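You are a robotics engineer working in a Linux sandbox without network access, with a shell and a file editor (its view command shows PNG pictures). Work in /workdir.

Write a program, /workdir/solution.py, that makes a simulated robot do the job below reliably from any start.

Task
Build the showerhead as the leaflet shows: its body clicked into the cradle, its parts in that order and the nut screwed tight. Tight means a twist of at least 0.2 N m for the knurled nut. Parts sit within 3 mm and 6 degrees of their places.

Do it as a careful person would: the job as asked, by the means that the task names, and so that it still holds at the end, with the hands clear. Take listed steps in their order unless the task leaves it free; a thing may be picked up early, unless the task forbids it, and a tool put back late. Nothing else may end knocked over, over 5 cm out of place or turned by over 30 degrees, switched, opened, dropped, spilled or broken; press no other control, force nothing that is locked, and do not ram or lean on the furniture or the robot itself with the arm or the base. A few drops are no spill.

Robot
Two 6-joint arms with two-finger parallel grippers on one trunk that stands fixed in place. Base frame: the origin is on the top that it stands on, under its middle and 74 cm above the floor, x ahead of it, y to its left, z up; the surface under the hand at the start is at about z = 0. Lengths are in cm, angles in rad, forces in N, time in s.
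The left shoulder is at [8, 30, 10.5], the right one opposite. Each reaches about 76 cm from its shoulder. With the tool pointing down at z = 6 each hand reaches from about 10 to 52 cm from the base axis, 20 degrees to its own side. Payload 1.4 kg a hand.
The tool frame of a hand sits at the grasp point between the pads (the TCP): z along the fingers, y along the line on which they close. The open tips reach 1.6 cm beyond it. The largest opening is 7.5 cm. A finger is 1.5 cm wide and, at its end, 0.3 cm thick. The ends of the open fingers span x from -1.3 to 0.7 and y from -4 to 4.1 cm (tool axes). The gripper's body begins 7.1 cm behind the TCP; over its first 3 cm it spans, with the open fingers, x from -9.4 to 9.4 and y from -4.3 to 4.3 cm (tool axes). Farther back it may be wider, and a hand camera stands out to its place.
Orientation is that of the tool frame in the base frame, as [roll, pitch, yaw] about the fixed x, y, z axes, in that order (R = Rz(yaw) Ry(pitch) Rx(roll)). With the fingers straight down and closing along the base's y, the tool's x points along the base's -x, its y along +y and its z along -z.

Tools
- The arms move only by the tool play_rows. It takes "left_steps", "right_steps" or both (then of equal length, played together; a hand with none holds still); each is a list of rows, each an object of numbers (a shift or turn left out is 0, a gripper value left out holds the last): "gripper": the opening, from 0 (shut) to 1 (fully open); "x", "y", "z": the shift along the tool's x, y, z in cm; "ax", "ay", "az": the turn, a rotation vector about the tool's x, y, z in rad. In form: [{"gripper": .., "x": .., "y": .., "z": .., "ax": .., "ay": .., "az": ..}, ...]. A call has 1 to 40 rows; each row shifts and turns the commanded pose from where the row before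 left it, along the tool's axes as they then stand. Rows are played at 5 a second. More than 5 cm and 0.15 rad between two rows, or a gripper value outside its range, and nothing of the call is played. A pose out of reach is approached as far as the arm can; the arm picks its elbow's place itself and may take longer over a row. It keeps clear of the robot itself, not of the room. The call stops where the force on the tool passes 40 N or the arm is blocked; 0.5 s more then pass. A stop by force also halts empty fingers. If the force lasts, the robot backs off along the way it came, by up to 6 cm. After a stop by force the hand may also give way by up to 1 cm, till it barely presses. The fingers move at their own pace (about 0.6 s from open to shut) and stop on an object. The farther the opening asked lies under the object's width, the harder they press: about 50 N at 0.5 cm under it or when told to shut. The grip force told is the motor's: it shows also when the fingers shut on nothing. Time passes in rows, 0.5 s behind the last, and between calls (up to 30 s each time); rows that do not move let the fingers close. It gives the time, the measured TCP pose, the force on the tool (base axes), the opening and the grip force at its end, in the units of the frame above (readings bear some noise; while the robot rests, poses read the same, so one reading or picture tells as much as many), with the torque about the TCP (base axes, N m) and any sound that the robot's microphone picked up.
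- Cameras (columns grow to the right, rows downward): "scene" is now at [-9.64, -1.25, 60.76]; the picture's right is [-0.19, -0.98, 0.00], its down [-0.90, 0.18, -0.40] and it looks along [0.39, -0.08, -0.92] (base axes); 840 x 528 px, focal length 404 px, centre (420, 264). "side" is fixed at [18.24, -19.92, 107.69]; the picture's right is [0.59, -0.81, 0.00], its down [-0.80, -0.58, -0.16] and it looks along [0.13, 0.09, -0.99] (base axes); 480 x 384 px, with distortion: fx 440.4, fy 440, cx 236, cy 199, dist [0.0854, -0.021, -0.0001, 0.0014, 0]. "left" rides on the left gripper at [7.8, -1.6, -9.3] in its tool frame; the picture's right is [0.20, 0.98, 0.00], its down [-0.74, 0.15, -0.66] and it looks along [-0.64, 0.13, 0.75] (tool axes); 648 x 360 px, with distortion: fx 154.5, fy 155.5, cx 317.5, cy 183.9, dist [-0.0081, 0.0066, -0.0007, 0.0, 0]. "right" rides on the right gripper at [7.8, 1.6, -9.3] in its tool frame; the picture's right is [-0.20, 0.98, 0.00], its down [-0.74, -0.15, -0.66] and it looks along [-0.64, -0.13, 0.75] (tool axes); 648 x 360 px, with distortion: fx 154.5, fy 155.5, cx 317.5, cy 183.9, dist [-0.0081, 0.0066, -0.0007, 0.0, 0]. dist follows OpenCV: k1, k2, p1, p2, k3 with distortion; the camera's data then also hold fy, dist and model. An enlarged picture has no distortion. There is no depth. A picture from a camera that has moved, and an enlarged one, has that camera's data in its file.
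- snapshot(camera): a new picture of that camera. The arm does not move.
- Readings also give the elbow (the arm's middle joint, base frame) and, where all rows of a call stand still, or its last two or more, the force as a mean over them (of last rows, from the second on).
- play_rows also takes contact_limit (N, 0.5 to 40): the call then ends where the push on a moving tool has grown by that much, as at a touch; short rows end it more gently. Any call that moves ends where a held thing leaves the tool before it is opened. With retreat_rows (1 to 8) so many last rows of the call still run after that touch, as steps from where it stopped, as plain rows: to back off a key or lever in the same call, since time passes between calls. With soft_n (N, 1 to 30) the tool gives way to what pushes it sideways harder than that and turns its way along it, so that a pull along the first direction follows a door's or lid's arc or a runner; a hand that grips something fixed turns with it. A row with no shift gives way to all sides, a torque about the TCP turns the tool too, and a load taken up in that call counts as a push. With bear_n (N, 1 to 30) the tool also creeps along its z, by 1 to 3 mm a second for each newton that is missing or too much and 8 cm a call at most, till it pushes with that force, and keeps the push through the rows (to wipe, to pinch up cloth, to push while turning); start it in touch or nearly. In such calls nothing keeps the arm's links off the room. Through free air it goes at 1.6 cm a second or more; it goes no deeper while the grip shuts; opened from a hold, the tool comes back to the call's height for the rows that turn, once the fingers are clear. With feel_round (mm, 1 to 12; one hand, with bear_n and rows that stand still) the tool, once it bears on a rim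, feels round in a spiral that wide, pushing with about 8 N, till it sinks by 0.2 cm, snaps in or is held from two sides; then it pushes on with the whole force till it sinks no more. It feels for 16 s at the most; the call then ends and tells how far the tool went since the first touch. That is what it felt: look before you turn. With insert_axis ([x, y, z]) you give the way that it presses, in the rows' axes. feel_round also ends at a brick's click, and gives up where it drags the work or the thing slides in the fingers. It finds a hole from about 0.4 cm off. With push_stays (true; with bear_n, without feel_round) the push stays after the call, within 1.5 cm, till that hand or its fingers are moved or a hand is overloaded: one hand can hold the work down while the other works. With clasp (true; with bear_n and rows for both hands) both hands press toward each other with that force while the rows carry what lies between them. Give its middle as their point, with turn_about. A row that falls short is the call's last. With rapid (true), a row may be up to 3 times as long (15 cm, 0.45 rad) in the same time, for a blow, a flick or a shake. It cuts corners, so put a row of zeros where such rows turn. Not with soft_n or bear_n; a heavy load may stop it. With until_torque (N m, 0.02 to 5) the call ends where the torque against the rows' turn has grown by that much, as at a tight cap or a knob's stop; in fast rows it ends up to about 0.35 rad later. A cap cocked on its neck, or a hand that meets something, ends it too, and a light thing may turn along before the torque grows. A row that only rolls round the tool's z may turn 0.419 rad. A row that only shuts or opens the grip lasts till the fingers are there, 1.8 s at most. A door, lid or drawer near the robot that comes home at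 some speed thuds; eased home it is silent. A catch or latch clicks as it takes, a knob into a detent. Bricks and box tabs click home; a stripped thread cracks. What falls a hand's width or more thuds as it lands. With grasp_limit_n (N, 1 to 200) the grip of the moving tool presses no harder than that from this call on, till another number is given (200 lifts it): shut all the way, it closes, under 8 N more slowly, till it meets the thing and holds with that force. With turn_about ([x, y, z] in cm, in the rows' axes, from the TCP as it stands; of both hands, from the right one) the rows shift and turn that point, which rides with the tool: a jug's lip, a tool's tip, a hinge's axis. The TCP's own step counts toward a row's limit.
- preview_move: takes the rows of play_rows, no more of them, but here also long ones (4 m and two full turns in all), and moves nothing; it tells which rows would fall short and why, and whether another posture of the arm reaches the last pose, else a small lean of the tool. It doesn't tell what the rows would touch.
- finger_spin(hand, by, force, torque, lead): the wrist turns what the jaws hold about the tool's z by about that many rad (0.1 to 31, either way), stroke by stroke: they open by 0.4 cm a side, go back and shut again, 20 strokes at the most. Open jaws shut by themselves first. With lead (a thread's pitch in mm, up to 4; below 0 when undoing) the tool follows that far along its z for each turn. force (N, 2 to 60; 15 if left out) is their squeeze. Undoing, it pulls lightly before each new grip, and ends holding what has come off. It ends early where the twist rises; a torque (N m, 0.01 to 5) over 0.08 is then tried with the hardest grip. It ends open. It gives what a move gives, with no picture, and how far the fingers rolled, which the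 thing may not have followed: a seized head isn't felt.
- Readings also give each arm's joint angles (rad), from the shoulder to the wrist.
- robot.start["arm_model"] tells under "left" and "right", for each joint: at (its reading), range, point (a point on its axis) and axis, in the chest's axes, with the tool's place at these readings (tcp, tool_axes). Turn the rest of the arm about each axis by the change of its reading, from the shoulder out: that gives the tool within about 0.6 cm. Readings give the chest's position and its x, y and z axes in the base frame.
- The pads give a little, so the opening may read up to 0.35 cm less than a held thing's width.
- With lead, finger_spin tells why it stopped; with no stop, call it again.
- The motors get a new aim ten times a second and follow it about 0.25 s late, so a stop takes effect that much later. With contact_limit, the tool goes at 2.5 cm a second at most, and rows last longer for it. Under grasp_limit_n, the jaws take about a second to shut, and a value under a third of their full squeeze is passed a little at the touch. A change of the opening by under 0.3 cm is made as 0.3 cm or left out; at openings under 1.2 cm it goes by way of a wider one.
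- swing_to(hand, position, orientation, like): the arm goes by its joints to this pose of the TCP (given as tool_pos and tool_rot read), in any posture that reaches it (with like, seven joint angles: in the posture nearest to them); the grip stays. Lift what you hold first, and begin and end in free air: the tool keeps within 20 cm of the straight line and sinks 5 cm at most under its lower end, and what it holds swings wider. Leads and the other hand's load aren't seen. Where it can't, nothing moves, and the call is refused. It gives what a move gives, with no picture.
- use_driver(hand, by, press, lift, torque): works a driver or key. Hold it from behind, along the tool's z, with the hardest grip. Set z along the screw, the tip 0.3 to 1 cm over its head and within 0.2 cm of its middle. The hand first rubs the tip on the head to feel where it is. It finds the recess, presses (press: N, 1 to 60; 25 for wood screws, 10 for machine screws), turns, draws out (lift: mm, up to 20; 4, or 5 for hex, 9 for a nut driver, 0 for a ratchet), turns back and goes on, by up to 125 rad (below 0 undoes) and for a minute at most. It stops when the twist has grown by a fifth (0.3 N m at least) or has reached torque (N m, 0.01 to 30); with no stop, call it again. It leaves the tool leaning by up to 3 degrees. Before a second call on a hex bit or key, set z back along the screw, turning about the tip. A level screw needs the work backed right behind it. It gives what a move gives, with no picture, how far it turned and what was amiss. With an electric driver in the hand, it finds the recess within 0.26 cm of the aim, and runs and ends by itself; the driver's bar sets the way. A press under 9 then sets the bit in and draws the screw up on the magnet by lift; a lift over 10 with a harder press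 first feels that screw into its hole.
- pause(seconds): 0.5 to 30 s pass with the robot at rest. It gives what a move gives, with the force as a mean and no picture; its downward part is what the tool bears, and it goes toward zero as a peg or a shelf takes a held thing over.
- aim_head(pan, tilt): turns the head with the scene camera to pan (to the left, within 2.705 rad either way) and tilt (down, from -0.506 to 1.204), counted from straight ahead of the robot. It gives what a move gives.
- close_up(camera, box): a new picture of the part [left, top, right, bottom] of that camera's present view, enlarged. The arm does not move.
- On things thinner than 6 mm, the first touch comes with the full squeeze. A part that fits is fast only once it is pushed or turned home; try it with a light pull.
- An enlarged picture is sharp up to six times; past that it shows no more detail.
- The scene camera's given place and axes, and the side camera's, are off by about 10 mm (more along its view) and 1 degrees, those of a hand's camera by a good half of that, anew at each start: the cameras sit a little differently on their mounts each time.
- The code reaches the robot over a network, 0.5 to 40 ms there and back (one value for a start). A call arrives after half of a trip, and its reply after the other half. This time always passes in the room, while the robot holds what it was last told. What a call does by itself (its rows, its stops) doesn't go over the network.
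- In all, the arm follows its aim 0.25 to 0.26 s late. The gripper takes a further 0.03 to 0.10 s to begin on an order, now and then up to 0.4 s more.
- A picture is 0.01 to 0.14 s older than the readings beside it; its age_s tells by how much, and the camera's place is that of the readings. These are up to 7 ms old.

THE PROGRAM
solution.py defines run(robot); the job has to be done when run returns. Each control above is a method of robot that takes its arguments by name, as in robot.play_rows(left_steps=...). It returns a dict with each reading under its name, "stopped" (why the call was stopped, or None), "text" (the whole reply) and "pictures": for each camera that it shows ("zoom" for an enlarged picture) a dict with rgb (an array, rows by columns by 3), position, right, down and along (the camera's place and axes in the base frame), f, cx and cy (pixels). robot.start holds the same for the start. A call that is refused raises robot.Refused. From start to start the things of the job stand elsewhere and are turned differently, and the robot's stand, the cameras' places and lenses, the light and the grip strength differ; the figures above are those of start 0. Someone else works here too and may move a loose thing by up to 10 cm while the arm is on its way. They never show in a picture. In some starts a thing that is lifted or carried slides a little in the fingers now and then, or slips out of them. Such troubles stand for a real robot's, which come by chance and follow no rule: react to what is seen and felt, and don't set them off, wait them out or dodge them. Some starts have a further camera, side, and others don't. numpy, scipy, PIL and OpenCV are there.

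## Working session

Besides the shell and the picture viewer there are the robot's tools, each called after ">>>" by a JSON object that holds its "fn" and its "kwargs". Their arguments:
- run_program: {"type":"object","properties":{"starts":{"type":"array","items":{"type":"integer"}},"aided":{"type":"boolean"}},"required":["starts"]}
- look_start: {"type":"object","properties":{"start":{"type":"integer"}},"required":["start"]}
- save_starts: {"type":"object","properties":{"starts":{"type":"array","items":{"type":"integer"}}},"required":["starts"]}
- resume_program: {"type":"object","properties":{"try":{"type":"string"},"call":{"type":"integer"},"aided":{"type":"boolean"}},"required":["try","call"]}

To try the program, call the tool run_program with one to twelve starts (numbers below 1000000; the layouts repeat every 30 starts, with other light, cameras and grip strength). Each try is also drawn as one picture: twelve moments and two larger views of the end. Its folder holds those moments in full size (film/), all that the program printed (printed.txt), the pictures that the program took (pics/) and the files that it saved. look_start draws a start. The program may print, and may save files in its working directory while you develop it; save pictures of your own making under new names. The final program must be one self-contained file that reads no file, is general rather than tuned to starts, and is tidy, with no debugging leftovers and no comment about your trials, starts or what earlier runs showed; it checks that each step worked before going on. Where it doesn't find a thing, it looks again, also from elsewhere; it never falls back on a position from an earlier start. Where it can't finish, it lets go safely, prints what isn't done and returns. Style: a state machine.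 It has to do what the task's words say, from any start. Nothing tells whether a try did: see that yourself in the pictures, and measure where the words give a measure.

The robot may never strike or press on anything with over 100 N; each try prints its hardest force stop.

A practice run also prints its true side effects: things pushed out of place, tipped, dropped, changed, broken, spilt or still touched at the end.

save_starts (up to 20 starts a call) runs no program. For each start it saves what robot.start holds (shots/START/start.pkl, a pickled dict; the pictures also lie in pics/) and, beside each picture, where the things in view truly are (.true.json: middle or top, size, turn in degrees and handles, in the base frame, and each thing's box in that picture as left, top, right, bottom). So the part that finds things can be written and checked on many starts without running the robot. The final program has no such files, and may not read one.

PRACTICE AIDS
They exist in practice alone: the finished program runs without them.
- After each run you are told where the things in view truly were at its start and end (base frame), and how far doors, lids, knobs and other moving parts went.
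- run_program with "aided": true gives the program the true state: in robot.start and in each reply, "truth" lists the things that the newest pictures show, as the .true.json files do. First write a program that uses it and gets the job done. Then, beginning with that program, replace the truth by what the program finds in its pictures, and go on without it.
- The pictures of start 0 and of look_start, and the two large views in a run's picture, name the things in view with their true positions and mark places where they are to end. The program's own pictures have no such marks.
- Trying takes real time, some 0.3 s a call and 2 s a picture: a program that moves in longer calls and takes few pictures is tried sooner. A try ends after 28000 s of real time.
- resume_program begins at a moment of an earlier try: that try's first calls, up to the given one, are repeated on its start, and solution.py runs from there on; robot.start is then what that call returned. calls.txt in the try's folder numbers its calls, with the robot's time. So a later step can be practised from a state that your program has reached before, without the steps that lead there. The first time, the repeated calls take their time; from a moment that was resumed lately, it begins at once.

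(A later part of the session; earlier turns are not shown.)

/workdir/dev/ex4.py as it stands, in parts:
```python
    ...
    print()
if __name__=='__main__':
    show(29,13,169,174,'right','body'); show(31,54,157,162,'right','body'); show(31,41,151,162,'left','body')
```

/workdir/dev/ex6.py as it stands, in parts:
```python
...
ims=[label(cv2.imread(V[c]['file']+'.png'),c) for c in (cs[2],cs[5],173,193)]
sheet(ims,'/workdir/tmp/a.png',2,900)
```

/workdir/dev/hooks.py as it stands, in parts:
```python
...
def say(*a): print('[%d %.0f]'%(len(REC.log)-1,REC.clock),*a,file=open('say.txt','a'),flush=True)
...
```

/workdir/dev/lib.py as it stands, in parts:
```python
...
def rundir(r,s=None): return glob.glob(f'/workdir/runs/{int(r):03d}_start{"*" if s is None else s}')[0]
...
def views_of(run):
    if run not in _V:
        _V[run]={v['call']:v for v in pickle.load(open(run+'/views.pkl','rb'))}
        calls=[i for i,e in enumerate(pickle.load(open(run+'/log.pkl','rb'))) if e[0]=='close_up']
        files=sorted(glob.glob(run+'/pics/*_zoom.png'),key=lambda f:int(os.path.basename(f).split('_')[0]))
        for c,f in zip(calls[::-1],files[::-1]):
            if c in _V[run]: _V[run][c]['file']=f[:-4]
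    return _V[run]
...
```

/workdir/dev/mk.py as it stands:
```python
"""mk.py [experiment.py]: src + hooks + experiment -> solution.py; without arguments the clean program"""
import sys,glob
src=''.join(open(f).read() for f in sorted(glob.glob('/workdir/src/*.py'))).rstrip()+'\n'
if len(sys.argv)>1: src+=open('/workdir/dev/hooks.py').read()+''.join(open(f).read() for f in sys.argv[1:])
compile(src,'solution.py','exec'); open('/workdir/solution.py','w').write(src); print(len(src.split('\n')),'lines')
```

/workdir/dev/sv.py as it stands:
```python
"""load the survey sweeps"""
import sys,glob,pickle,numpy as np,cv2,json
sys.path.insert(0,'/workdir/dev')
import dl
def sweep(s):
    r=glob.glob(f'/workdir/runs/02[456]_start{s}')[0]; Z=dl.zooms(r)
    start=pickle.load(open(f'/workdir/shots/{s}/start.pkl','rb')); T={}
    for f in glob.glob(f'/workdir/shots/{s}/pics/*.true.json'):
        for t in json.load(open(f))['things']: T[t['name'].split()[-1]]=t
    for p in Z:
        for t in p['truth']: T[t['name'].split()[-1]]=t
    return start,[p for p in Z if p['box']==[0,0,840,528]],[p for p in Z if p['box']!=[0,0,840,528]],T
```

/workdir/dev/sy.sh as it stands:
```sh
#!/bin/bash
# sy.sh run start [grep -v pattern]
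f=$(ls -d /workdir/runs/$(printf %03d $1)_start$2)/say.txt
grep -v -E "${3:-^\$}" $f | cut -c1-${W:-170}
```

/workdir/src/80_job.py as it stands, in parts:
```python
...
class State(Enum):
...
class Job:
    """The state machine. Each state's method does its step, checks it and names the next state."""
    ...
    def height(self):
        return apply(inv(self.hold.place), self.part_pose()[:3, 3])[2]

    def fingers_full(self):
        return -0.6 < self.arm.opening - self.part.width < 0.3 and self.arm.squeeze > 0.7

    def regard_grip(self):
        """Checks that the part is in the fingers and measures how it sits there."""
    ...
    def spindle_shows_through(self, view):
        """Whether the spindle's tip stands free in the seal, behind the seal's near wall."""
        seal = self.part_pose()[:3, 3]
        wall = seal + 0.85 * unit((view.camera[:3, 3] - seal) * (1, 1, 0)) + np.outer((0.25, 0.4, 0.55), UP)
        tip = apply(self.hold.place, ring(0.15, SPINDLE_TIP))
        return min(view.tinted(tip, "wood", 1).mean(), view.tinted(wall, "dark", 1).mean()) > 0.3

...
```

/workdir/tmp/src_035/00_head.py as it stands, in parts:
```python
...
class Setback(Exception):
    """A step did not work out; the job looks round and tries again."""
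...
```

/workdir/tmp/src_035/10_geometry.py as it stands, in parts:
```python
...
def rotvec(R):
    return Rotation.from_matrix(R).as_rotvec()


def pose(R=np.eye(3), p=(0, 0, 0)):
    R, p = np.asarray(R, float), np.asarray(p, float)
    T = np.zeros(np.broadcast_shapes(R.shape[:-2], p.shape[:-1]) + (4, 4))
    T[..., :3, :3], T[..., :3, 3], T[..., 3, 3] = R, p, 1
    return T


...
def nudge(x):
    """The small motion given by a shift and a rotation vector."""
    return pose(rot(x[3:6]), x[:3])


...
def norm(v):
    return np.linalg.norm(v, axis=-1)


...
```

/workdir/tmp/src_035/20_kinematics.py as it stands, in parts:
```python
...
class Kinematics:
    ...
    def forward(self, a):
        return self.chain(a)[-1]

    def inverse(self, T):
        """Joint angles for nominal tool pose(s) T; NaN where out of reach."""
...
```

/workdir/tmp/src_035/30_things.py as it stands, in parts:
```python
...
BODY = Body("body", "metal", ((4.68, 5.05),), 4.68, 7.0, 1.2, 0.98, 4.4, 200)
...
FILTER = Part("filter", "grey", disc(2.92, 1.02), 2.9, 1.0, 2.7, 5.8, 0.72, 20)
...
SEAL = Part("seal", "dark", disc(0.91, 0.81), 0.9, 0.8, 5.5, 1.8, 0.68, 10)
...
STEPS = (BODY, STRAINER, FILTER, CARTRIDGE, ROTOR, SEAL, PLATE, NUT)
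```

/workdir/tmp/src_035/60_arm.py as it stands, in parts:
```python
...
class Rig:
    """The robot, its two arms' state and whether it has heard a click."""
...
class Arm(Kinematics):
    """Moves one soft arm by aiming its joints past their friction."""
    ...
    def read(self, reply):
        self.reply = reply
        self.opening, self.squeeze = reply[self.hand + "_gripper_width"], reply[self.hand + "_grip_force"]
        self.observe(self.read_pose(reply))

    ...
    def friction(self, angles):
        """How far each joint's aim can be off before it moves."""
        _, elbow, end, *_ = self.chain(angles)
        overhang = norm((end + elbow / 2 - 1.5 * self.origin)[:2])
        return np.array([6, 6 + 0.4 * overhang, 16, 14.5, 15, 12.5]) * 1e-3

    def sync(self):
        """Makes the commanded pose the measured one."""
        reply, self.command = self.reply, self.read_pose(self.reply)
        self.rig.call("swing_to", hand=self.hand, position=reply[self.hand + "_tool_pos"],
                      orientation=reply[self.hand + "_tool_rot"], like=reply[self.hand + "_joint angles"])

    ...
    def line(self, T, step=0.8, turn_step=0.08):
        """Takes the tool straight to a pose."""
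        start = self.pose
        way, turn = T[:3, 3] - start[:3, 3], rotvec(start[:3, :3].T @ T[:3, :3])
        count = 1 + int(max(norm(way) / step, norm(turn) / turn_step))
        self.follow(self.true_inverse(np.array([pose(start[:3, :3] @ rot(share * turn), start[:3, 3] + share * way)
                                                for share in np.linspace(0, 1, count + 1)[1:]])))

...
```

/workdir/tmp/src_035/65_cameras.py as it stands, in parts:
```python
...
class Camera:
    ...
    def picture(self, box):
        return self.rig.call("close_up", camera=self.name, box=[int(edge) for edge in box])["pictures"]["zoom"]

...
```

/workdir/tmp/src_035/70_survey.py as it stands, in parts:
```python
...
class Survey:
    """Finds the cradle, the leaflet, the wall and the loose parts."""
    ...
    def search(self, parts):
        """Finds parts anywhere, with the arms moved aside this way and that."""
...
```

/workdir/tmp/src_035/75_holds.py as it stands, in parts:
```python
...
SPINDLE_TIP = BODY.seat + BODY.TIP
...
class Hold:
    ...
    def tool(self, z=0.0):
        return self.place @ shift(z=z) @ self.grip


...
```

```bash
cd /workdir; cat > dev/cpics.py <<'E'
"""cpics.py cols width run:start:call,call ... : pictures of a clean run by call number"""
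import sys,glob,os,cv2,numpy as np
def table(r,s):
    run=f'/workdir/runs/{int(r):03d}_start{s}'
    calls=[int(l.split()[0]) for l in open(run+'/calls.txt') if l.split()[-1]=='close_up']
    files=sorted(glob.glob(run+'/pics/*_zoom.png'),key=lambda f:int(os.path.basename(f).split('_')[0]))
    return dict(zip(calls[::-1],files[::-1]))
if __name__=='__main__':
    cols,w=int(sys.argv[1]),int(sys.argv[2]); ims=[]
    for a in sys.argv[3:]:
        r,s,cs=a.split(':'); T=table(r,s)
        for c in cs.split(','):
            im=cv2.imread(T[int(c)]); k=min(w/im.shape[1],w*.8/im.shape[0]); im=cv2.resize(im,None,fx=k,fy=k,interpolation=cv2.INTER_AREA)
            cv2.putText(im,f'{s}:{c}',(3,14),0,.5,(0,0,255),1); ims.append(im)
    H=max(i.shape[0] for i in ims); S=np.zeros((H*((len(ims)+cols-1)//cols),w*cols,3),np.uint8)
    for k,i in enumerate(ims): S[k//cols*H:k//cols*H+i.shape[0],k%cols*w:k%cols*w+i.shape[1]]=i
    cv2.imwrite('/workdir/tmp/a.png',S)
E
for s in 58 69; do awk '$1>490 && $1<800 && $NF=="close_up"{printf "%s ", $1}' runs/035_start$s/calls.txt; echo; done
```

```text
498 499 500 503 510 516 518 520 523 524 535 536 546 547 555 566 576 582 584 586 589 590 601 602 612 613 624 638 649 655 658 660 663 664 668 669 679 680 691 702 708 714 716 718 722 723 734 735 745 746 757 771 772 773 776 781 787 789 791 794 795 
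494 495 506 519 525 531 533 535 538 539 549 550 560 561 572 585 596 602 604 606 609 610 614 615 625 626 637 650 655 661 663 665 668 669 680 681 691 692 703 716 720 726 728 730 733 734 741 742 750 751 753 765 766 767 770 777 783 785 787 790 791 
```

```bash
cd /workdir; rm -f tmp/a.png; python dev/cpics.py 4 360 035:58:516,520,546,555,612,624,679,691 035:69:533,560,572,625,637,691,703,750
```

```text
(no output)
```

View /workdir/tmp/a.png

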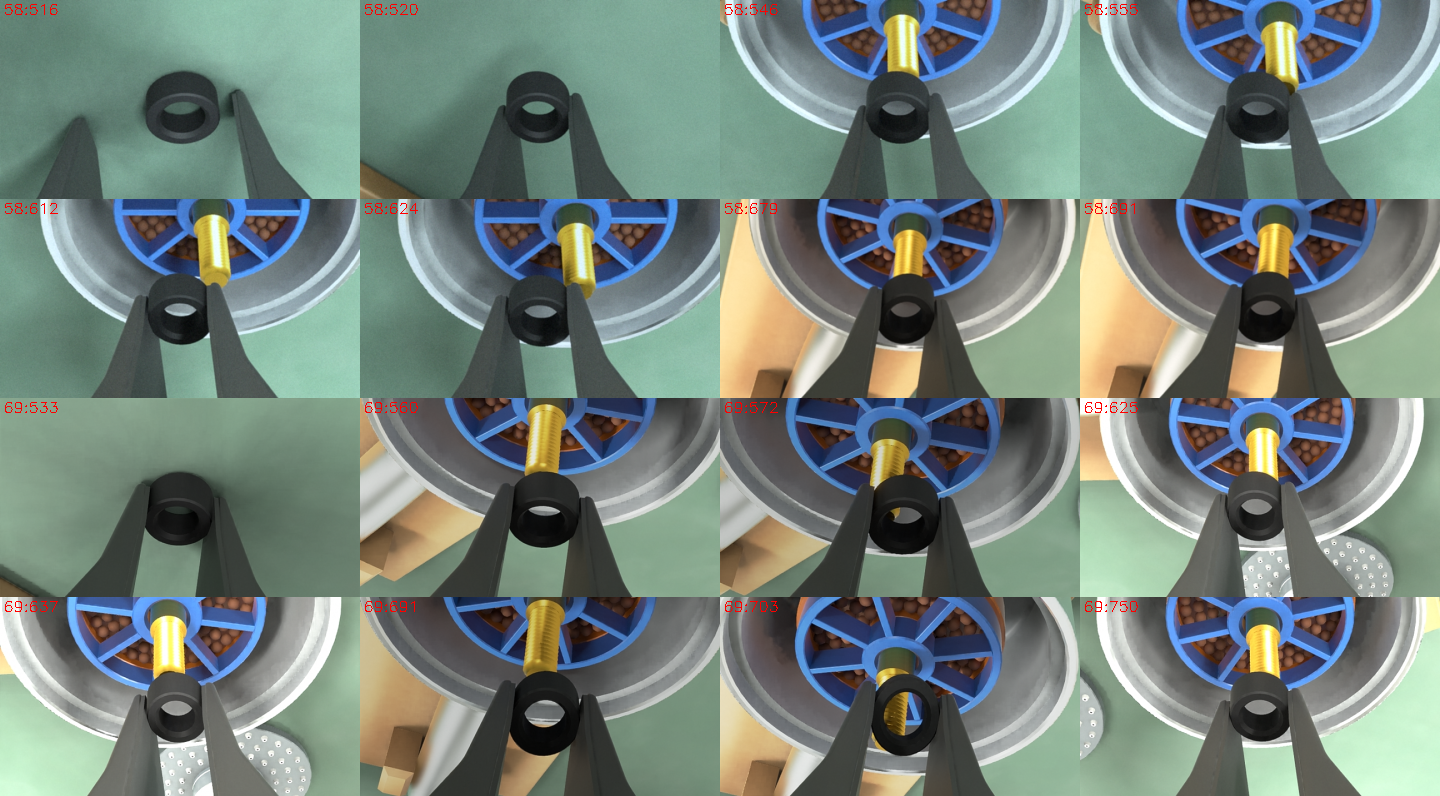

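```bash
cd /workdir; cat > dev/sealstat.py <<'E'
import glob,re,sys,pickle,numpy as np
for r in sys.argv[1:]:
  for f in sorted(glob.glob(f'/workdir/runs/{int(r):03d}_start*/say.txt')):
    L=open(f).read().split('\n'); log=None; i=0
    for i,l in enumerate(L):
        if '== THREAD seal' in l:
            seg=[]
            for m in L[i+1:]:
                if '==' in m: break
                seg.append(m)
            g=[m for m in seg if ' grip [' in m]
            if len(g)<4: continue
            log=log or pickle.load(open(f[:-7]+'log.pkl','rb'))
            def at(m):
                c=int(m.split()[0][1:]); t={x['name'].split()[-1]:x for x in log[c][2]['truth']}
                b=t['body']; y=np.radians(b['yaw']); ax=np.array(b['centre'][:2])-7.6*np.array([np.cos(y),np.sin(y)])
                return np.array(t['seal']['centre'][:2])-ax,t['seal']['tilt'],t['seal']['centre'][2]
            hand=[m.split()[3] for m in L[:i] if '  hold ' in m][-1]
            c=int(g[-1].split()[0][1:]); e=[x for x in log[:c] if x[0]=='play_rows'][-1][2]
            e0=[x for x in log[:int(g[-2].split()[0][1:])] if x[0]=='play_rows'][-1][2]
            w=[float(re.search(r' w ([\d.]+)',m)[1]) for m in g]
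            print(f[14:25],hand[0],'w',w[-2],w[-1],'F',e0[hand+'_grip_force'],e[hand+'_grip_force'],'pre',at(g[-2])[0].round(1),at(g[-2])[1],'post',*at(g[-1])[1:],'FAIL' if any('SETBACK' in m for m in seg) else '')
E
python dev/sealstat.py 29 30 31 34
```

```text
029_start13 r w 1.57 1.57 F 2.0 1.2 pre [-0.6 -0.1] 2 post 4 8.6 FAIL
029_start14 r w 1.51 1.51 F 2.6 2.4 pre [-0.7 -0.2] 9 post 10 8.7 
029_start2/ r w 1.46 1.7 F 2.3 9.5 pre [-0.1 -0.1] 3 post 14 7.7 
029_start21 l w 1.47 1.71 F 2.7 7.8 pre [-0.2 -0.1] 0 post 2 7.6 
029_start3/ r w 1.45 1.71 F 3.3 6.8 pre [ 0.1 -0.1] 5 post 4 7.3 
029_start5/ r w 1.49 1.72 F 2.3 5.8 pre [-0.1 -0.1] 0 post 4 7.6 
029_start7/ l w 1.43 1.64 F 3.0 17.6 pre [0.  0.4] 0 post 5 8.1 
029_start8/ r w 1.52 1.72 F 2.5 7.0 pre [-0.  0.] 4 post 3 7.5 
031_start34 r w 1.54 1.71 F 1.8 7.5 pre [0.1 0. ] 0 post 0 7.6 
031_start36 r w 1.5 1.71 F 1.9 8.1 pre [ 0.  -0.1] 1 post 1 7.2 
031_start40 l w 1.5 1.74 F 3.0 8.5 pre [0. 0.] 0 post 0 7.6 
031_start43 r w 1.45 1.75 F 2.7 7.3 pre [-0.3  0. ] 1 post 1 7.5 
031_start44 r w 1.5 1.76 F 2.9 8.3 pre [0.  0.1] 0 post 2 7.7 
031_start47 l w 1.51 1.71 F 2.3 8.2 pre [-0.1 -0.1] 0 post 3 7.6 
031_start49 r w 1.48 1.71 F 1.7 7.9 pre [-0.1  0.1] 1 post 0 7.6 
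031_start54 r w 1.44 1.74 F 3.1 8.5 pre [-0.  0.] 1 post 0 7.4 
031_start56 r w 1.76 1.76 F 6.8 7.2 pre [-0.1  0.1] 2 post 1 7.7 
031_start60 l w 1.55 1.73 F 2.3 5.8 pre [-0.   0.1] 0 post 1 7.5 
034_start52 l w 1.43 1.7 F 3.0 11.2 pre [-0.4  0.1] 1 post 0 7.7 
```

```bash
cd /workdir; cat > dev/x5.py <<'E'
N=[0]; MODES=[(.3,10,10),(.25,10,4)]
_grip0=Arm.grip
def mode(): return MODES[N[0]%len(MODES)]
def grip(self,opening,force=200):
    if JOB.part is SEAL and force==SEAL.squeeze: opening,force=SEAL.width-mode()[0],mode()[1]
    _grip0(self,opening,force)
Arm.grip=grip
_lu=Job.line_up
def line_up(self,above,height):
    if self.part is SEAL: self.rig.call('play_rows',**{self.arm.hand+'_steps':[{},{}]},grasp_limit_n=mode()[2]); say('  MODE',mode())
    return _lu(self,above,height)
Job.line_up=line_up
_th=Job.on_thread
def on_thread(self):
    if self.part is not SEAL: return State.FINISH
    say('== THREAD seal')
    part,hold,arm=self.part,self.hold,self.arm
    if N[0]>=6: return State.FINISH
    try:
        if not self.line_up(SPINDLE_TIP+1.8,SPINDLE_TIP+.45): return State.SET_DOWN
        arm.line(hold.tool(SPINDLE_TIP-1.1),.25)
        view=self.regard_grip()
        if self.height()>SPINDLE_TIP-.4 or not self.spindle_shows_through(view): raise Setback('it did not go onto the spindle')
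    except Setback as e: say('!! SETBACK',e); raise
    finally: N[0]+=1
    arm.line(hold.tool(SPINDLE_TIP+1.5),.4)
    if not self.fingers_full(): return State.FINISH
    return State.SET_DOWN
Job.on_thread=on_thread
_call=Rig.call
def call(self,name,**k):
    r=_call(self,name,**k)
    if 'as far as the arm can' in r['text']: say('  SHORT',[l for l in r['text'].split('\n') if 'as far as' in l],JOB.arm.angles)
    return r
Rig.call=call
def go(robot):
    global JOB
    JOB=Job(robot); tr={t['name'].split()[-1]:t for t in robot.start['truth']}
    JOB.todo=[BODY,SEAL]
    if abs(robot.start['chest position'][2])>0 and 'leaflet' in tr and abs(tr['leaflet']['yaw']+46)<3: JOB.todo=[BODY,FILTER]; JOB.ROUNDS=4
    else: JOB.ROUNDS=9
    _search=Survey.search
    first=[1]
    def search(self,parts): 
        if first: first.pop(); parts=list(STEPS)
        _search(self,parts)
    Survey.search=search
    JOB.run()
E
python dev/mk.py dev/x2.py dev/x5.py; python - <<'E'
import pickle
for s in (16,):
    st=pickle.load(open(f'/workdir/shots/{s}/start.pkl','rb')); print(st.keys()); 
E
cat shots/16/pics/*scene*.true.json | python -c "import json,sys; print([(t['name'],t.get('yaw')) for t in (lambda d: d if isinstance(d,list) else d.get('things',d))(json.load(sys.stdin))])"
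```

```text
2246 lines
dict_keys(['stopped', 'text', 'clock', 'left_tool_pos', 'left_tool_rot', 'left_force', 'left_wrist_torque', 'left_gripper_width', 'left_grip_force', 'left_joint angles', 'left_elbow', 'right_tool_pos', 'right_tool_rot', 'right_force', 'right_wrist_torque', 'right_gripper_width', 'right_grip_force', 'right_joint angles', 'right_elbow', 'chest position', 'chest axes', 'head pan, tilt', 'pictures', 'arm_model'])
[('mesh strainer', 131.0), ('pleated filter', 16.0), ('bead cartridge', 132.0), ('spray rotor', -67.0), ('spindle seal', 29.0), ('spray plate', -6.0), ('showerhead body', 44.0), ('knurled nut', -174.0), ('showerhead leaflet', -46.0)]
```

>>> {"fn": "run_program", "kwargs": {"starts": [58,69,61,76], "aided": true}}

```text
start 58: the program ran to its end; ended at 653 s after 540 calls; force stops 0; side effects: none; picture: runs/036_start58/film.png
truly, at the start (base frame, cm): mesh strainer middle [10.5, -4.1, 0.4], turned 58.0 degrees; pleated filter middle [43.2, -11.1, 0.5], turned 43.0 degrees; bead cartridge middle [32.4, 18.0, 0.5], turned -33.0 degrees; spray rotor middle [20.3, -10.2, 0.4], turned -49.0 degrees; spindle seal middle [3.6, 14.3, 0.4], turned 59.0 degrees; spray plate middle [44.0, 28.0, 0.8], turned -29.0 degrees; showerhead body middle [44.7, -37.3, 3.5], turned -100.0 degrees; knurled nut middle [21.3, -27.9, 0.7], turned 169.0 degrees; showerhead leaflet middle [66.6, 3.5, 13.3], turned -86.0 degrees
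truly, at the end (base frame, cm): mesh strainer middle [10.5, -4.1, 0.4], turned 58.0 degrees; pleated filter middle [43.2, -11.1, 0.5], turned 43.0 degrees; bead cartridge middle [32.4, 18.0, 0.5], turned -33.0 degrees; spray rotor middle [20.3, -10.2, 0.4], turned -49.0 degrees; spindle seal middle [15.6, -1.0, 0.9], turned -59.0 degrees; spray plate middle [44.0, 28.0, 0.8], turned -29.0 degrees; showerhead body middle [31.0, -9.6, 4.7], turned -90.0 degrees; knurled nut middle [21.3, -27.9, 0.7], turned 169.0 degrees
seal, thread: it did not go onto the spindle
seal, thread: it did not go onto the spindle
seal, thread: it has slid in the fingers
seal, thread: it did not go onto the spindle
seal, pick: the fingers do not hold it
seal, choose: no arm can take it
seal, choose: no arm can take it
seal, choose: no arm can take it
seal, choose: no arm can take it
not done: seal

start 69: the program ran to its end; ended at 595 s after 497 calls; force stops 0; side effects: none; picture: runs/036_start69/film.png
truly, at the start (base frame, cm): mesh strainer middle [7.8, 9.3, 0.4], turned 108.0 degrees; pleated filter middle [18.6, 6.3, 0.5], turned 90.0 degrees; bead cartridge middle [13.3, -9.9, 0.5], turned 118.0 degrees; spray rotor middle [42.8, 7.5, 0.4], turned -168.0 degrees; spindle seal middle [40.3, -19.9, 0.4], turned 144.0 degrees; spray plate middle [45.0, -4.3, 0.8], turned 96.0 degrees; showerhead body middle [41.9, -45.2, 3.5], turned -109.0 degrees; knurled nut middle [22.5, -20.7, 0.7], turned 173.0 degrees; showerhead leaflet middle [66.2, -18.2, 13.3], turned -94.0 degrees
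truly, at the end (base frame, cm): mesh strainer middle [7.8, 9.3, 0.4], turned 108.0 degrees; pleated filter middle [18.6, 6.3, 0.5], turned 90.0 degrees; bead cartridge middle [13.3, -9.9, 0.5], turned 118.0 degrees; spray rotor middle [42.8, 7.5, 0.4], turned -168.0 degrees; spindle seal middle [43.4, -11.2, 0.4], turned 119.0 degrees; spray plate middle [45.0, -4.3, 0.8], turned 96.0 degrees; showerhead body middle [31.0, -14.6, 4.7], turned -90.0 degrees; knurled nut middle [22.5, -20.7, 0.7], turned 173.0 degrees
not done: seal

start 61: the program ran to its end; ended at 1852 s after 2704 calls; force stops 0; side effects: none; picture: runs/036_start61/film.png
truly, at the start (base frame, cm): mesh strainer middle [6.5, 16.2, 0.4], turned -173.0 degrees; pleated filter middle [54.2, 22.1, 0.5], turned -55.0 degrees; bead cartridge middle [15.3, -0.2, 0.5], turned -121.0 degrees; spray rotor middle [48.8, 32.8, 0.4], turned 5.0 degrees; spindle seal middle [22.6, 4.3, 0.4], turned 35.0 degrees; spray plate middle [46.2, 10.9, 0.8], turned -170.0 degrees; showerhead body middle [39.4, -31.3, 3.5], turned -145.0 degrees; knurled nut middle [41.8, -4.7, 0.7], turned 174.0 degrees; showerhead leaflet middle [65.5, -6.9, 13.3], turned -88.0 degrees
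truly, at the end (base frame, cm): mesh strainer middle [6.5, 16.2, 0.4], turned -173.0 degrees; pleated filter middle [54.2, 22.1, 0.5], turned -55.0 degrees; bead cartridge middle [15.3, -0.2, 0.5], turned -121.0 degrees; spray rotor middle [48.8, 32.8, 0.4], turned 5.0 degrees; spindle seal middle [18.4, 10.1, 0.9], turned 23.0 degrees; spray plate middle [42.7, 4.1, 0.8], turned -171.0 degrees; showerhead body middle [31.0, 0.4, 4.7], turned -90.0 degrees; knurled nut middle [41.8, -4.7, 0.7], turned 174.0 degrees
seal, thread: it did not go onto the spindle
seal, pick: the hand camera does not find it
seal, locate: it is not in sight
seal, locate: it is not in sight
seal, locate: it is not in sight
seal, locate: it is not in sight
seal, locate: it is not in sight
seal, locate: it is not in sight
seal, locate: it is not in sight
seal, locate: it is not in sight
not done: seal

start 76: the program ran to its end; ended at 397 s after 283 calls; force stops 0; side effects: none; picture: runs/036_start76/film.png
truly, at the start (base frame, cm): mesh strainer middle [33.2, 8.1, 0.4], turned 131.0 degrees; pleated filter middle [1.9, -17.4, 0.5], turned 16.0 degrees; bead cartridge middle [31.6, -28.8, 0.5], turned 132.0 degrees; spray rotor middle [17.3, -19.2, 0.4], turned -67.0 degrees; spindle seal middle [22.3, 15.4, 0.4], turned 29.0 degrees; spray plate middle [46.9, -3.7, 0.8], turned -6.0 degrees; showerhead body middle [57.0, -37.4, 3.5], turned 44.0 degrees; knurled nut middle [29.2, 1.3, 0.7], turned -174.0 degrees; showerhead leaflet middle [56.3, 13.0, 13.3], turned -46.0 degrees
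truly, at the end (base frame, cm): mesh strainer middle [33.2, 8.1, 0.4], turned 131.0 degrees; pleated filter middle [1.9, -17.4, 0.5], turned 16.0 degrees; bead cartridge middle [31.6, -28.8, 0.5], turned 132.0 degrees; spray rotor middle [17.3, -19.2, 0.4], turned -67.0 degrees; spindle seal middle [22.3, 15.4, 0.4], turned 29.0 degrees; spray plate middle [46.9, -3.7, 0.8], turned -6.0 degrees; showerhead body middle [42.8, -20.3, 4.7], turned -45.0 degrees; knurled nut middle [29.2, 1.3, 0.7], turned -174.0 degrees; showerhead leaflet middle [56.3, 13.0, 13.3], turned -46.0 degrees
body, seat: the right arm finds no clear way
filter, pick: the right arm fell short
filter, pick: the right arm fell short
filter, pick: the right arm fell short
filter, pick: the right arm fell short
not done: filter
```

```bash
cd /workdir; python dev/sealstat.py 36; dev/sy.sh 36 76 'sight|examine scene|aside|mesh' | grep -A12 "CHOOSE filter" | grep -E "hold|SHORT|route" | cut -c1-330 | head -9
```

```text
036_start58 l w 1.44 1.44 F 3.4 3.0 pre [-0.3  0.1] 1 post 2 8.6 FAIL
036_start58 r w 1.41 1.41 F 4.0 4.5 pre [0. 0.] 1 post 1 8.6 FAIL
036_start58 l w 1.44 1.44 F 3.7 3.1 pre [-0.3 -0.2] 3 post 2 8.6 FAIL
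036_start61 l w 1.36 1.36 F 5.1 4.3 pre [0.2 0. ] 1 post 1 8.7 FAIL
036_start69 r w 1.44 1.73 F 3.0 14.2 pre [ 0.2 -0.1] 0 post 2 7.8 
036_start69 r w 1.56 1.75 F 2.4 5.8 pre [ 0.  -0.1] 1 post 0 7.5 
036_start69 r w 1.39 1.7 F 4.9 14.4 pre [0. 0.] 1 post 0 7.5 
036_start69 r w 1.46 1.66 F 3.3 14.8 pre [ 0.1 -0.1] 1 post 1 8.2 
036_start69 r w 1.49 1.73 F 2.3 13.0 pre [0. 0.] 1 post 3 7.6 
036_start69 r w 1.49 1.73 F 3.2 8.7 pre [0. 0.] 1 post 0 7.4 
[238 312]   hold right cost 4.3 tilt -0.00 [ 1.7  -0.4   0.81 -0.41 -0.02 -0.48]
[240 319]   SHORT ["right hand out of reach, approached as far as the arm can: row 22 (row 22: the arm would meet the robot's body; short by 1.4 cm and 0.052 rad)"] [ 1.6
[249 331]   hold right cost 5.5 tilt -0.15 [ 2.17 -0.28  0.77 -0.36 -0.11  0.61]
[250 332]   route right [(18, -14, 8), (2, -17, 6)]
[252 340]   SHORT ["right hand out of reach, approached as far as the arm can: row 9 (row 9: the arm would meet the robot's body; short by 0.5 cm and 0.052 rad)"] [ 1.93 
[256 344]   route right [(22, -17, 9), (12, -67, 14)]
[262 354]   hold right cost 7.4 tilt -0.00 [ 1.7  -0.4   0.81 -0.41 -0.02 -0.48]
[264 362]   SHORT ["right hand out of reach, approached as far as the arm can: row 31 (row 31: the arm would meet the robot's body; short by 0.5 cm and 0.017 rad)"] [ 1.5
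[273 374]   hold right cost 8.6 tilt -0.15 [ 2.17 -0.28  0.77 -0.36 -0.11  0.61]
```

```bash
cd /workdir; dev/sy.sh 36 58 'sight|examine scene|aside|mesh|route|probe' | sed -n '/CHOOSE seal/,$p' | head -48 | cut -c1-135
```

```text
[192 250] == CHOOSE seal
[193 256]   hold left cost 2.0 tilt 0.15 [-1.67 -0.44  0.8  -0.53  0.06  0.91]
[193 256] == PICK seal
[196 262]   examine left seal 0.93 [ 3.73 14.27 -0.04] err [ 0.13 -0.03 -0.04]
[202 269]   examine left seal 0.95 [ 3.7  14.28  0.01] err [ 0.1  -0.02  0.01]
[207 275]   settle left [-0.03 -0.12  0.18] 0.030
[210 278]   grip [0.68] w 1.48 in tool [0.43 0.01 1.95] lean 0.0 [ 3.27 13.92 -0.  ] err [ 0.07 -0.08 -0.  ]
[212 280]   grip [0.68] w 1.44 in tool [ 0.43 -0.    1.95] lean 2.5 [ 3.35 13.59  4.68] err [ 0.05 -0.11  0.08] tilt 2
[212 280] == THREAD seal
[213 281]   MODE (0.3, 10, 10)
[215 284]   grip [0.61] w 1.44 in tool [ 0.43 -0.01  1.95] lean 2.6 [31.02 -2.21 10.67] err [ 0.02 -0.01 -0.13] tilt 3
[216 284]   trueup 0.90 [ 0.05 -0.02 -0.02]
[226 296]   settle left [-0.02 -0.01  0.28] 0.007
[227 296]   grip [0.75] w 1.44 in tool [ 0.43 -0.01  1.95] lean 0.3 [31.06 -1.85  8.88] err [ 0.16  0.05 -0.22]
[228 296]   trueup 0.89 [-0.04  0.07 -0.07]
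[237 306]   settle left [-0.32 -0.07 -0.22] 0.027
[238 306]   grip [0.72] w 1.44 in tool [ 0.43 -0.    1.95] lean 1.5 [30.82 -1.87  8.38] err [ 0.12  0.03 -0.12] tilt 1
[239 306]   trueup 0.90 [ 0.04  0.02 -0.05]
[248 316]   settle left [-0.22 -0.01 -0.11] 0.010
[250 319]   grip [0.71] w 1.44 in tool [ 0.43 -0.    1.95] lean 1.9 [31.18 -2.32  8.12] err [ 0.18 -0.02 -0.08] tilt 2
[250 319] !! SETBACK it did not go onto the spindle
[250 319] == RECOVER seal
[252 322] == SET_DOWN seal
[258 335] == CHOOSE seal
[260 341]   hold right cost 1.9 tilt 0.15 [ 1.22  0.26  0.17 -0.58  0.01 -0.05]
[260 341] == PICK seal
[264 350]   examine right seal 0.83 [16.4  -0.16 -0.02] err [ 0.1   0.34 -0.02]
[268 354]   examine right seal 0.91 [16.38 -0.17 -0.05] err [ 0.08  0.33 -0.05]
[273 360]   settle left [0.38 0.09 0.19] 0.028
[277 363]   grip [0.43] w 1.41 in tool [ 0.51 -0.    1.87] lean 0.0 [15.99  0.01 -0.04] err [ 0.09  0.41 -0.04]
[279 365]   grip [0.55] w 1.41 in tool [0.51 0.06 1.87] lean 0.5 [17.07 -0.12  3.79] err [ 0.17  0.48 -0.01]
[279 365] == THREAD seal
[280 366]   MODE (0.25, 10, 4)
[283 369]   grip [0.53] w 1.41 in tool [0.51 0.07 1.87] lean 0.7 [32.24 -2.18  9.76] err [0.24 0.42 0.06] tilt 1
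[284 369]   trueup 0.92 [-0.04  0.04  0.02]
[289 374]   grip [0.58] w 1.41 in tool [0.51 0.08 1.87] lean 0.4 [31.16 -1.73  8.61] err [0.16 0.37 0.01] tilt 1
[290 374]   trueup 0.95 [-0.06 -0.02  0.04]
[296 380]   grip [0.59] w 1.41 in tool [0.51 0.09 1.87] lean 0.5 [31.15 -1.65  8.67] err [0.15 0.35 0.07] tilt 1
[297 380]   trueup 0.93 [-0.05 -0.03  0.05]
[306 390]   settle left [-0.01  0.06  0.  ] 0.020
[308 393]   grip [0.56] w 1.41 in tool [0.51 0.09 1.87] lean 1.2 [31.8  -1.88  8.16] err [ 0.2   0.32 -0.04] tilt 1
[308 393] !! SETBACK it did not go onto the spindle
[308 393] == RECOVER seal
[310 395] == SET_DOWN seal
[317 410] == CHOOSE seal
[317 410]   hold right cost 2.7 tilt 0.15 [ 1.22  0.26  0.17 -0.58  0.01 -0.05]
[317 410] == PICK seal
[320 412]   examine right seal 0.79 [18.21  1.   -0.05] err [ 0.11  0.4  -0.05]
```

```bash
cd /workdir/dev; cat > fr.py <<'E'
from lib import *
import pickle
class FR:
    def __init__(s,start): s.start=start
def replay(run):
    log=pickle.load(open(run+'/log.pkl','rb')); rig=Rig(FR(log[0][2])); out=[]
    for i,(n,k,e) in enumerate(log[1:],1):
        for arm in rig.arms:
            before=arm.angles; aim0=arm.aim
            if 'left_tool_pos' in e: arm.read(e)
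            if n=='swing_to' and k['hand']==arm.hand: arm.command=pose(Rotation.from_euler('xyz',k['orientation']).as_matrix(),k['position'])
            rows=k.get(arm.hand+'_steps') if n=='play_rows' else None
            if rows:
                for r in rows: arm.command=arm.command@nudge(np.array([r.get(a,0.) for a in ('x','y','z','ax','ay','az')]))
                if not e['stopped'] and any('x' in r for r in rows): out.append(dict(i=i,hand=arm.hand,rows=len(rows),before=before,after=arm.angles,aim=arm.aim,aim0=aim0,fr=arm.friction(arm.angles),w=arm.opening,F=arm.squeeze))
    return out
if __name__=='__main__':
  for r in sys.argv[1:]:
    for run in sorted(glob.glob(f'/workdir/runs/{int(r):03d}_start*')):
        O=replay(run); line=run[14:]
        for hand in ('left','right'):
            o=[x for x in O if x['hand']==hand and x['rows']<=4]
            if len(o)<20: continue
            mv=np.array([x['after']-x['before'] for x in o]); lag=np.array([(x['aim']-x['after'])/x['fr'] for x in o])
            line+=' '+hand[0]+' '+' '.join('%.2f/%.2f'%(np.median(np.r_[lag[mv[:,j]>.0015,j]]),np.median(-lag[mv[:,j]<-.0015,j])) for j in range(5))
        print(line)
E
python fr.py 31 36 2>/dev/null
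```

```text
031_start34 r 0.88/0.23 0.87/0.92 0.99/0.76 -0.18/0.41 -0.16/0.27
031_start36 l 0.92/0.54 0.87/0.98 0.95/0.90 0.10/0.57 -0.13/0.09 r 0.64/0.89 1.11/0.69 0.27/1.50 1.32/-0.16 0.31/-0.29
031_start40 l 1.14/0.72 0.87/1.00 1.13/0.76 -0.17/1.08 0.37/0.08 r 0.66/1.27 0.86/0.44 0.58/0.72 -0.39/0.42 0.15/0.88
031_start41 l -0.03/1.33 0.32/0.87 0.91/0.89 0.62/0.18 0.06/0.89
031_start43 l 1.41/0.23 0.88/1.03 0.48/0.33 0.17/0.24 -0.50/0.88 r 0.66/0.71 0.63/1.13 1.39/-0.11 -0.18/0.40 0.39/0.14
031_start44 l 0.19/0.64 0.75/0.72 0.40/-0.10 -0.24/0.22 0.74/0.81 r 1.14/0.82 0.91/0.90 0.95/0.75 -0.30/0.38 0.37/-0.17
031_start46
031_start47 l 1.31/0.45 0.91/0.77 0.89/0.87 -0.39/1.12 -0.10/0.41
031_start49 l 0.96/0.87 1.07/0.85 0.72/0.68 -0.33/0.37 0.50/0.40 r 1.09/0.48 0.68/1.09 1.23/0.44 0.27/0.89 -0.08/0.54
031_start54 r 0.64/1.14 0.88/0.85 0.77/0.84 -0.21/0.31 0.76/-0.56
031_start56 r 1.36/0.34 0.82/1.02 0.87/0.78 -0.18/0.37 -0.36/0.59
031_start60 l 0.74/0.78 0.89/0.93 0.93/0.96 -0.35/0.39 0.46/0.40 r 0.63/0.92 0.85/0.94 0.94/0.71 -0.32/0.42 -0.10/-0.06
036_start58 l -0.90/2.03 1.00/0.70 2.21/-0.84 -0.49/0.35 4.08/-2.13 r 6.61/-4.28 0.72/1.27 0.93/0.45 1.41/-0.04 -0.63/0.85
036_start61 l 0.17/2.85 1.18/-0.27 1.68/0.54 0.49/0.68 1.66/1.25 r 1.20/-0.01 0.90/0.81 0.09/-0.13 2.81/0.17 1.26/1.21
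036_start69 r 0.71/0.79 0.92/0.87 0.82/0.72 -0.14/0.40 -0.12/0.72
036_start76 r 0.10/0.94 0.79/1.02 0.46/1.47 0.03/0.62 -0.42/1.54
```

```bash
cd /workdir/dev; cat > fr2.py <<'E'
from fr import *
run=rundir(sys.argv[1],sys.argv[2]); hand=sys.argv[3]; a,b=int(sys.argv[4]),int(sys.argv[5])
for x in replay(run):
    if x['hand']==hand and a<=x['i']<=b: print(x['i'],x['rows'],'moved',((x['after']-x['before'])*1e3).round().astype(int),'lag',((x['aim']-x['after'])*1e3).round().astype(int))
E
python fr2.py 36 58 right 0 310 | awk 'NR%2==0' | cut -c1-110
```

```text
68 4 moved [-199   -1   11   -2   -1   -2] lag [ -3  -6  15 -17   1  14]
106 34 moved [-687 -788  925 -173  723 3233] lag [-11  -8  15 -12  20  29]
110 8 moved [ 641   76   47  -30 -564 -628] lag [ 11  12  19 -11 -25 -20]
114 19 moved [-744  -48   79   88  488 -891] lag [-12  -4  15  13  19 -14]
120 14 moved [-943 -197  158  -71 1254  748] lag [ -9 -13  20 -18  25  18]
126 8 moved [-290 -400  644 -647  274  126] lag [ -9 -14  17 -22  14  17]
132 26 moved [-2507   149  -251  -253   209  1805] lag [  2  21 -19 -13  12  19]
142 7 moved [  -5   13  132 -138   -1   10] lag [ -7  22  15 -16 -10  16]
144 3 moved [-5  2 -1  1  0 -1] lag [ -7  29 -18  -7  -7   7]
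147 3 moved [ 1  2 -2  0  0 -1] lag [  6  20 -13  -7  -7   7]
154 6 moved [ 368  -52   52   16  -29 -260] lag [  1 -37  14  20 -23 -20]
158 4 moved [-12  39 -64  60  24   0] lag [ -8  18 -20  22   7  16]
160 3 moved [-2  1 -2  1  0  0] lag [ -9  11 -17   7   5   6]
164 3 moved [ 4  1 -1  0  0 -1] lag [  2  23 -17   6   5   6]
166 3 moved [  1  -1 -11   1  -2  -1] lag [  1 -20 -16   6   6   7]
170 3 moved [ 2 -1  3  1 -1  0] lag [  4 -20  11   7   5   6]
172 4 moved [  0  -1  23 -16   0   0] lag [  9 -34  15  -6 -14   4]
174 4 moved [  1  -2  21 -19   0  -1] lag [  9 -33  10   0 -13 -11]
176 4 moved [  0   1  12 -12  -2   0] lag [  9 -32  13  -5 -12 -11]
178 4 moved [  0   0  33 -33  -3   2] lag [  9 -31   9   1  -7  -9]
180 12 moved [-3  0  7 -5 -6 -1] lag [  1  43  15 -12 -17   5]
182 7 moved [ 1  0  1 -1 -1 -1] lag [  0  79  43 -32 -28   3]
184 7 moved [ 0  2  2 -1 -1 -1] lag [  1 110  69 -51 -39   2]
187 10 moved [  -4    0 -186  189    1    2] lag [  1  21 -16  13  -2   1]
262 27 moved [2427   -6  485 -507   70  -85] lag [ 35 -28  19  -9 -13 -25]
265 6 moved [   0  -22  130 -106    0   -2] lag [ 41 -23  17  -3 -25 -18]
267 3 moved [ 41  -1   8  -2 -14  -1] lag [ 39 -10  15  19 -24 -25]
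270 3 moved [ 2 -1  1  0 -3  2] lag [ 32  20  14  17 -18 -18]
272 3 moved [ 12  -1  -1   1 -14   2] lag [50 11 20  7  6 -9]
278 9 moved [ -42  -45 -104  143    6   17] lag [ 25 -21 -18  27  -1   3]
282 5 moved [-213  270 -379  129   -2  -72] lag [ 26  17 -17  30 -17 -29]
286 3 moved [-3 -2  8 -1  4  2] lag [ 35 -19  22   0 -12  -8]
288 3 moved [10  0 -1  1  0 -1] lag [ 39 -12   9  -3  -7  -6]
292 3 moved [ 0 -1  1 -1  0 -2] lag [ 22 -23   7   0  -7  -5]
294 3 moved [12  0 -1  1  0 -2] lag [ 39 -26   9  -2  -7  -5]
298 3 moved [-31   2  -2   1   0   0] lag [ 26 -24  18   0  -8  -6]
300 3 moved [17 -1  6 -1  0  0] lag [ 38 -30  18   1  -7  -5]
302 3 moved [ 6 -5  5 -2 -1 -1] lag [ 39 -29  16   3  -6  -5]
304 3 moved [ 0  2  1 -1  0  0] lag [27 11  7  3 -7 -4]
306 3 moved [0 0 0 0 0 0] lag [ 24 -31  17   1  -8  -5]
309 3 moved [-26   1  -3   2  16   0] lag [ 28   0   0   0 -18  -3]
```

```bash
cd /workdir/dev; python fr2.py 36 58 right 186 263 | cut -c1-110; python - <<'E'
import pickle,re,collections
log=pickle.load(open('/workdir/runs/036_start58/log.pkl','rb'))
for i in (189,190,259,260,261,262):
    n,k,e=log[i]; print(i,n,{a:(len(b) if isinstance(b,list) else b) for a,b in k.items()},repr(e['text'].split('\n')[0][:200]))
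C=collections.Counter(re.sub(r'[-\d.]+','#',l)[:150] for n,k,e in log for l in e['text'].split('\n') if n=='play_rows')
for l,c in C.most_common():
    if not re.match(r'(left|right)_|clock|chest|head',l): print(c,l)
E
```

```text
187 10 moved [  -4    0 -186  189    1    2] lag [  1  21 -16  13  -2   1]
193 24 moved [-2198  -200  -155    11    37   604] lag [  3  -6 -36  26  11  15]
262 27 moved [2427   -6  485 -507   70  -85] lag [ 35 -28  19  -9 -13 -25]
263 5 moved [171  -9 208  86 -46  47] lag [ 40 -20  10  29 -25   3]
189 aim_head {'pan': 0.6866810457237538, 'tilt': 1.2} 'clock: 250.5'
190 close_up {'camera': 'scene', 'box': 4} '1.00 times; it has an f, cx and cy of its own'
259 play_rows {'left_steps': 8} 'clock: 337.3'
260 play_rows {'left_steps': 16} 'clock: 341.0'
261 play_rows {'right_steps': 2, 'grasp_limit_n': 200} 'clock: 342.1'
262 play_rows {'right_steps': 27} 'clock: 348.4'
179 right joints allow a turn about the tool's z of: [#, #]
136 left joints allow a turn about the tool's z of: [#, #]
1 heard: snap
1 stopped in row # (left hand): the held thing left the tool; the commanded pose is now the measured one
```

```bash
cd /workdir/dev; cat > fr3.py <<'E'
from fr import *
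def rep(log,f):
    rig=Rig(FR(log[0][2])); res=[]
    for i,(n,k,e) in enumerate(log[1:],1):
        for arm in rig.arms:
            before=arm.angles
            if 'left_tool_pos' in e: arm.read(e)
            if n=='swing_to' and k['hand']==arm.hand: arm.command=pose(Rotation.from_euler('xyz',k['orientation']).as_matrix(),k['position'])
            rows=k.get(arm.hand+'_steps') if n=='play_rows' else None
            if rows:
                for r in rows: arm.command=arm.command@f(np.array([r.get(a,0.) for a in ('x','y','z','ax','ay','az')]))
                mv=arm.angles-before
                if not e['stopped'] and len(rows)<=4 and abs(mv[0])>.002: res.append((arm.aim-arm.angles-.85*np.sign(mv)*arm.friction(arm.angles))[0])
    return np.array(res)
H={'mine':nudge,
 'r3':lambda x:nudge(np.r_[x[:3],x[3:].round(3)]),
 'c1':lambda x:nudge(np.r_[x[:3].round(1),x[3:]]),
 'dead':lambda x:nudge(np.r_[x[:3],x[3:]*(norm(x[3:])>1e-3)]),
 'deadc':lambda x:nudge(np.r_[x[:3],x[3:]*(abs(x[3:])>1e-3)]),
 'dead4':lambda x:nudge(np.r_[x[:3],x[3:]*(norm(x[3:])>3e-4)]),
 'deadp':lambda x:nudge(np.r_[x[:3]*(norm(x[:3])>.05),x[3:]]),
 }
for run in sorted(glob.glob('/workdir/runs/036_start*'))+sorted(glob.glob('/workdir/runs/031_start4[349]')):
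    log=pickle.load(open(run+'/log.pkl','rb'))
    print(run[14:],{n:'%.1f'%(1e3*np.sqrt(np.nanmean(rep(log,f)**2))) for n,f in H.items()})
E
python fr3.py; python - <<'E'
import pickle,numpy as np
log=pickle.load(open('/workdir/runs/036_start58/log.pkl','rb'))
print([ (i,k['hand']) for i,(n,k,e) in enumerate(log) if n=='swing_to'])
print(log[1][1],log[2][1]); print(log[193][1]['right_steps'][5])
E
```

```text
036_start58 {'mine': '24.8', 'r3': '21.3', 'c1': '44.6', 'dead': '25.4', 'deadc': '25.4', 'dead4': '24.6', 'deadp': '24.8'}
036_start61 {'mine': '11.0', 'r3': '15.5', 'c1': '64.3', 'dead': '11.2', 'deadc': '14.0', 'dead4': '11.1', 'deadp': '11.1'}
036_start69 {'mine': '3.0', 'r3': '4.7', 'c1': '46.3', 'dead': '4.6', 'deadc': '8.7', 'dead4': '3.1', 'deadp': '3.0'}
036_start76 {'mine': '4.0', 'r3': '5.5', 'c1': '9.2', 'dead': '4.1', 'deadc': '4.1', 'dead4': '4.0', 'deadp': '4.0'}
031_start43 {'mine': '3.7', 'r3': '5.6', 'c1': '30.4', 'dead': '5.3', 'deadc': '9.1', 'dead4': '4.3', 'deadp': '4.7'}
031_start44 {'mine': '4.1', 'r3': '10.6', 'c1': '87.5', 'dead': '4.1', 'deadc': '22.9', 'dead4': '4.1', 'deadp': '13.6'}
031_start49 {'mine': '3.0', 'r3': '8.1', 'c1': '30.9', 'dead': '3.0', 'deadc': '11.4', 'dead4': '2.9', 'deadp': '17.7'}
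[(1, 'left'), (2, 'right')]
{'hand': 'left', 'position': [39.82, 29.27, 11.27], 'orientation': [-3.126, -0.01, -3.135], 'like': [0.012, 0.442, 0.0, 1.335, 1.375, 1.555, 0.017]} {'hand': 'right', 'position': [39.88, -29.34, 12.13], 'orientation': [3.13, -0.017, 3.133], 'like': [0.01, 0.452, 0.0, 1.288, 1.419, 1.557, 0.019]}
{'x': -1.73, 'y': -3.27, 'z': -0.38, 'ax': 0.0087, 'ay': -0.0177, 'az': 0.0676}
```

```bash
cd /workdir/dev; cat > fr4.py <<'E'
from fr import *
import itertools
def errs(run,hand):
    log=pickle.load(open(run+'/log.pkl','rb')); rig=Rig(FR(log[0][2])); arm=rig.arms[hand=='right']; out=[]
    for i,(n,k,e) in enumerate(log[1:],1):
        before=arm.angles
        if 'left_tool_pos' in e: arm.read(e)
        if n=='swing_to' and k['hand']==arm.hand: arm.command=pose(Rotation.from_euler('xyz',k['orientation']).as_matrix(),k['position'])
        rows=k.get(arm.hand+'_steps') if n=='play_rows' else None
        if rows and any('x' in r for r in rows):
            path=[arm.inverse(arm.command)]
            for r in rows:
                arm.command=arm.command@nudge(np.array([r.get(a,0.) for a in ('x','y','z','ax','ay','az')])); path.append(arm.inverse(arm.command))
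            mv=arm.angles-before
            if (abs(mv)>.02).sum()>=5:
                true=arm.forward(arm.angles+.9*np.sign(mv)*arm.friction(arm.angles)-arm.DROOP)
                out.append((i,len(rows),(arm.command-true)[:3,3],rotvec(arm.command[:3,:3]@true[:3,:3].T),np.array(path),rows))
    return arm,out
if __name__=='__main__':
  for r,s,h in ((36,58,'right'),(36,58,'left'),(36,61,'left')):
    arm,O=errs(rundir(r,s),h); print(s,h)
    print(' '.join('%d(%d):%.1f'%(i,n,norm(p)) for i,n,p,w,path,rows in O[:40]))
  arm,O=errs(rundir(36,58),'right')
  for i,n,p,w,path,rows in O:
    if i in (132,193,262,263): print(i,p,(w*1e3).round(),path[0],path[-1],'max row',max(norm([r.get(a,0) for a in 'xyz']) for r in rows))
E
python fr4.py
```

```text
58 right
103(26):0.4 106(34):0.1 109(8):0.2 110(8):0.1 113(13):0.1 114(19):0.1 117(11):0.4 120(14):0.1 123(25):0.1 126(8):0.2 129(36):0.1 132(26):0.3 154(6):0.6 155(7):0.6 193(24):0.3 262(27):0.9 263(5):1.0 281(4):1.2 282(5):1.3 312(4):1.1 313(6):1.1 321(6):1.1 334(9):0.9 337(5):1.2 338(9):1.2 374(4):0.9 375(11):1.0 380(5):1.1 381(26):1.1 458(24):1.0 459(10):0.8 478(6):1.1 479(24):1.2
58 left
69(27):0.5 72(33):0.1 75(21):0.1 76(9):0.1 79(13):0.2 80(23):0.1 83(9):0.1 84(7):0.4 87(22):0.3 90(31):0.2 93(9):0.1 94(25):0.2 97(8):0.2 98(3):0.2 101(9):0.3 102(18):0.2 195(24):0.2 211(9):1.1 214(14):0.7 254(7):1.3 260(16):1.7 383(16):0.6 384(7):1.6 409(8):1.0 449(8):1.2 450(3):1.2 456(16):1.9
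61 left
38(15):0.8 78(28):0.2 81(27):0.1 84(13):0.2 85(16):0.1 88(33):0.2 89(9):0.1 92(14):0.2 93(10):0.1 96(10):1.3 97(7):0.2 100(26):0.2 103(11):0.2 106(29):0.0 109(21):0.3 203(40):0.2 204(9):0.4 223(13):1.1 261(15):1.0 262(4):1.0 267(17):0.7 268(16):1.0 505(26):0.9 508(6):0.9 511(5):1.1 513(12):0.8 516(4):0.8 520(15):1.0 522(13):2.0 527(10):1.4 530(9):2.0 532(11):0.6 537(6):0.7 539(9):0.8 542(22):1.0 661(16):0.3 809(26):0.7 812(6):0.9 815(5):0.8 817(12):0.9
132 [ 0.24 -0.07  0.08] [-4.  3. 14.] [ 1.11  0.16  0.09 -0.19 -0.22 -1.83] [-1.41  0.32 -0.17 -0.46  0.01  0.01] max row 4.048962830157866
193 [ 0.26 -0.08  0.09] [ 3.  4. 10.] [ 0.79  0.51 -0.34 -0.22 -0.04 -0.61] [-1.41  0.28 -0.52 -0.19  0.01  0.01] max row 4.277417445141403
262 [-0.85  0.22  0.11] [-10. -14.   5.] [-1.41  0.28 -0.52 -0.19  0.01  0.01] [ 1.05  0.25  0.01 -0.73  0.05 -0.11] max row 4.090794543850865
263 [-1.    0.12  0.14] [-13.  -6.  25.] [ 1.05  0.25  0.01 -0.73  0.05 -0.11] [ 1.23  0.25  0.21 -0.61 -0.   -0.04] max row 3.0560268323429365
```

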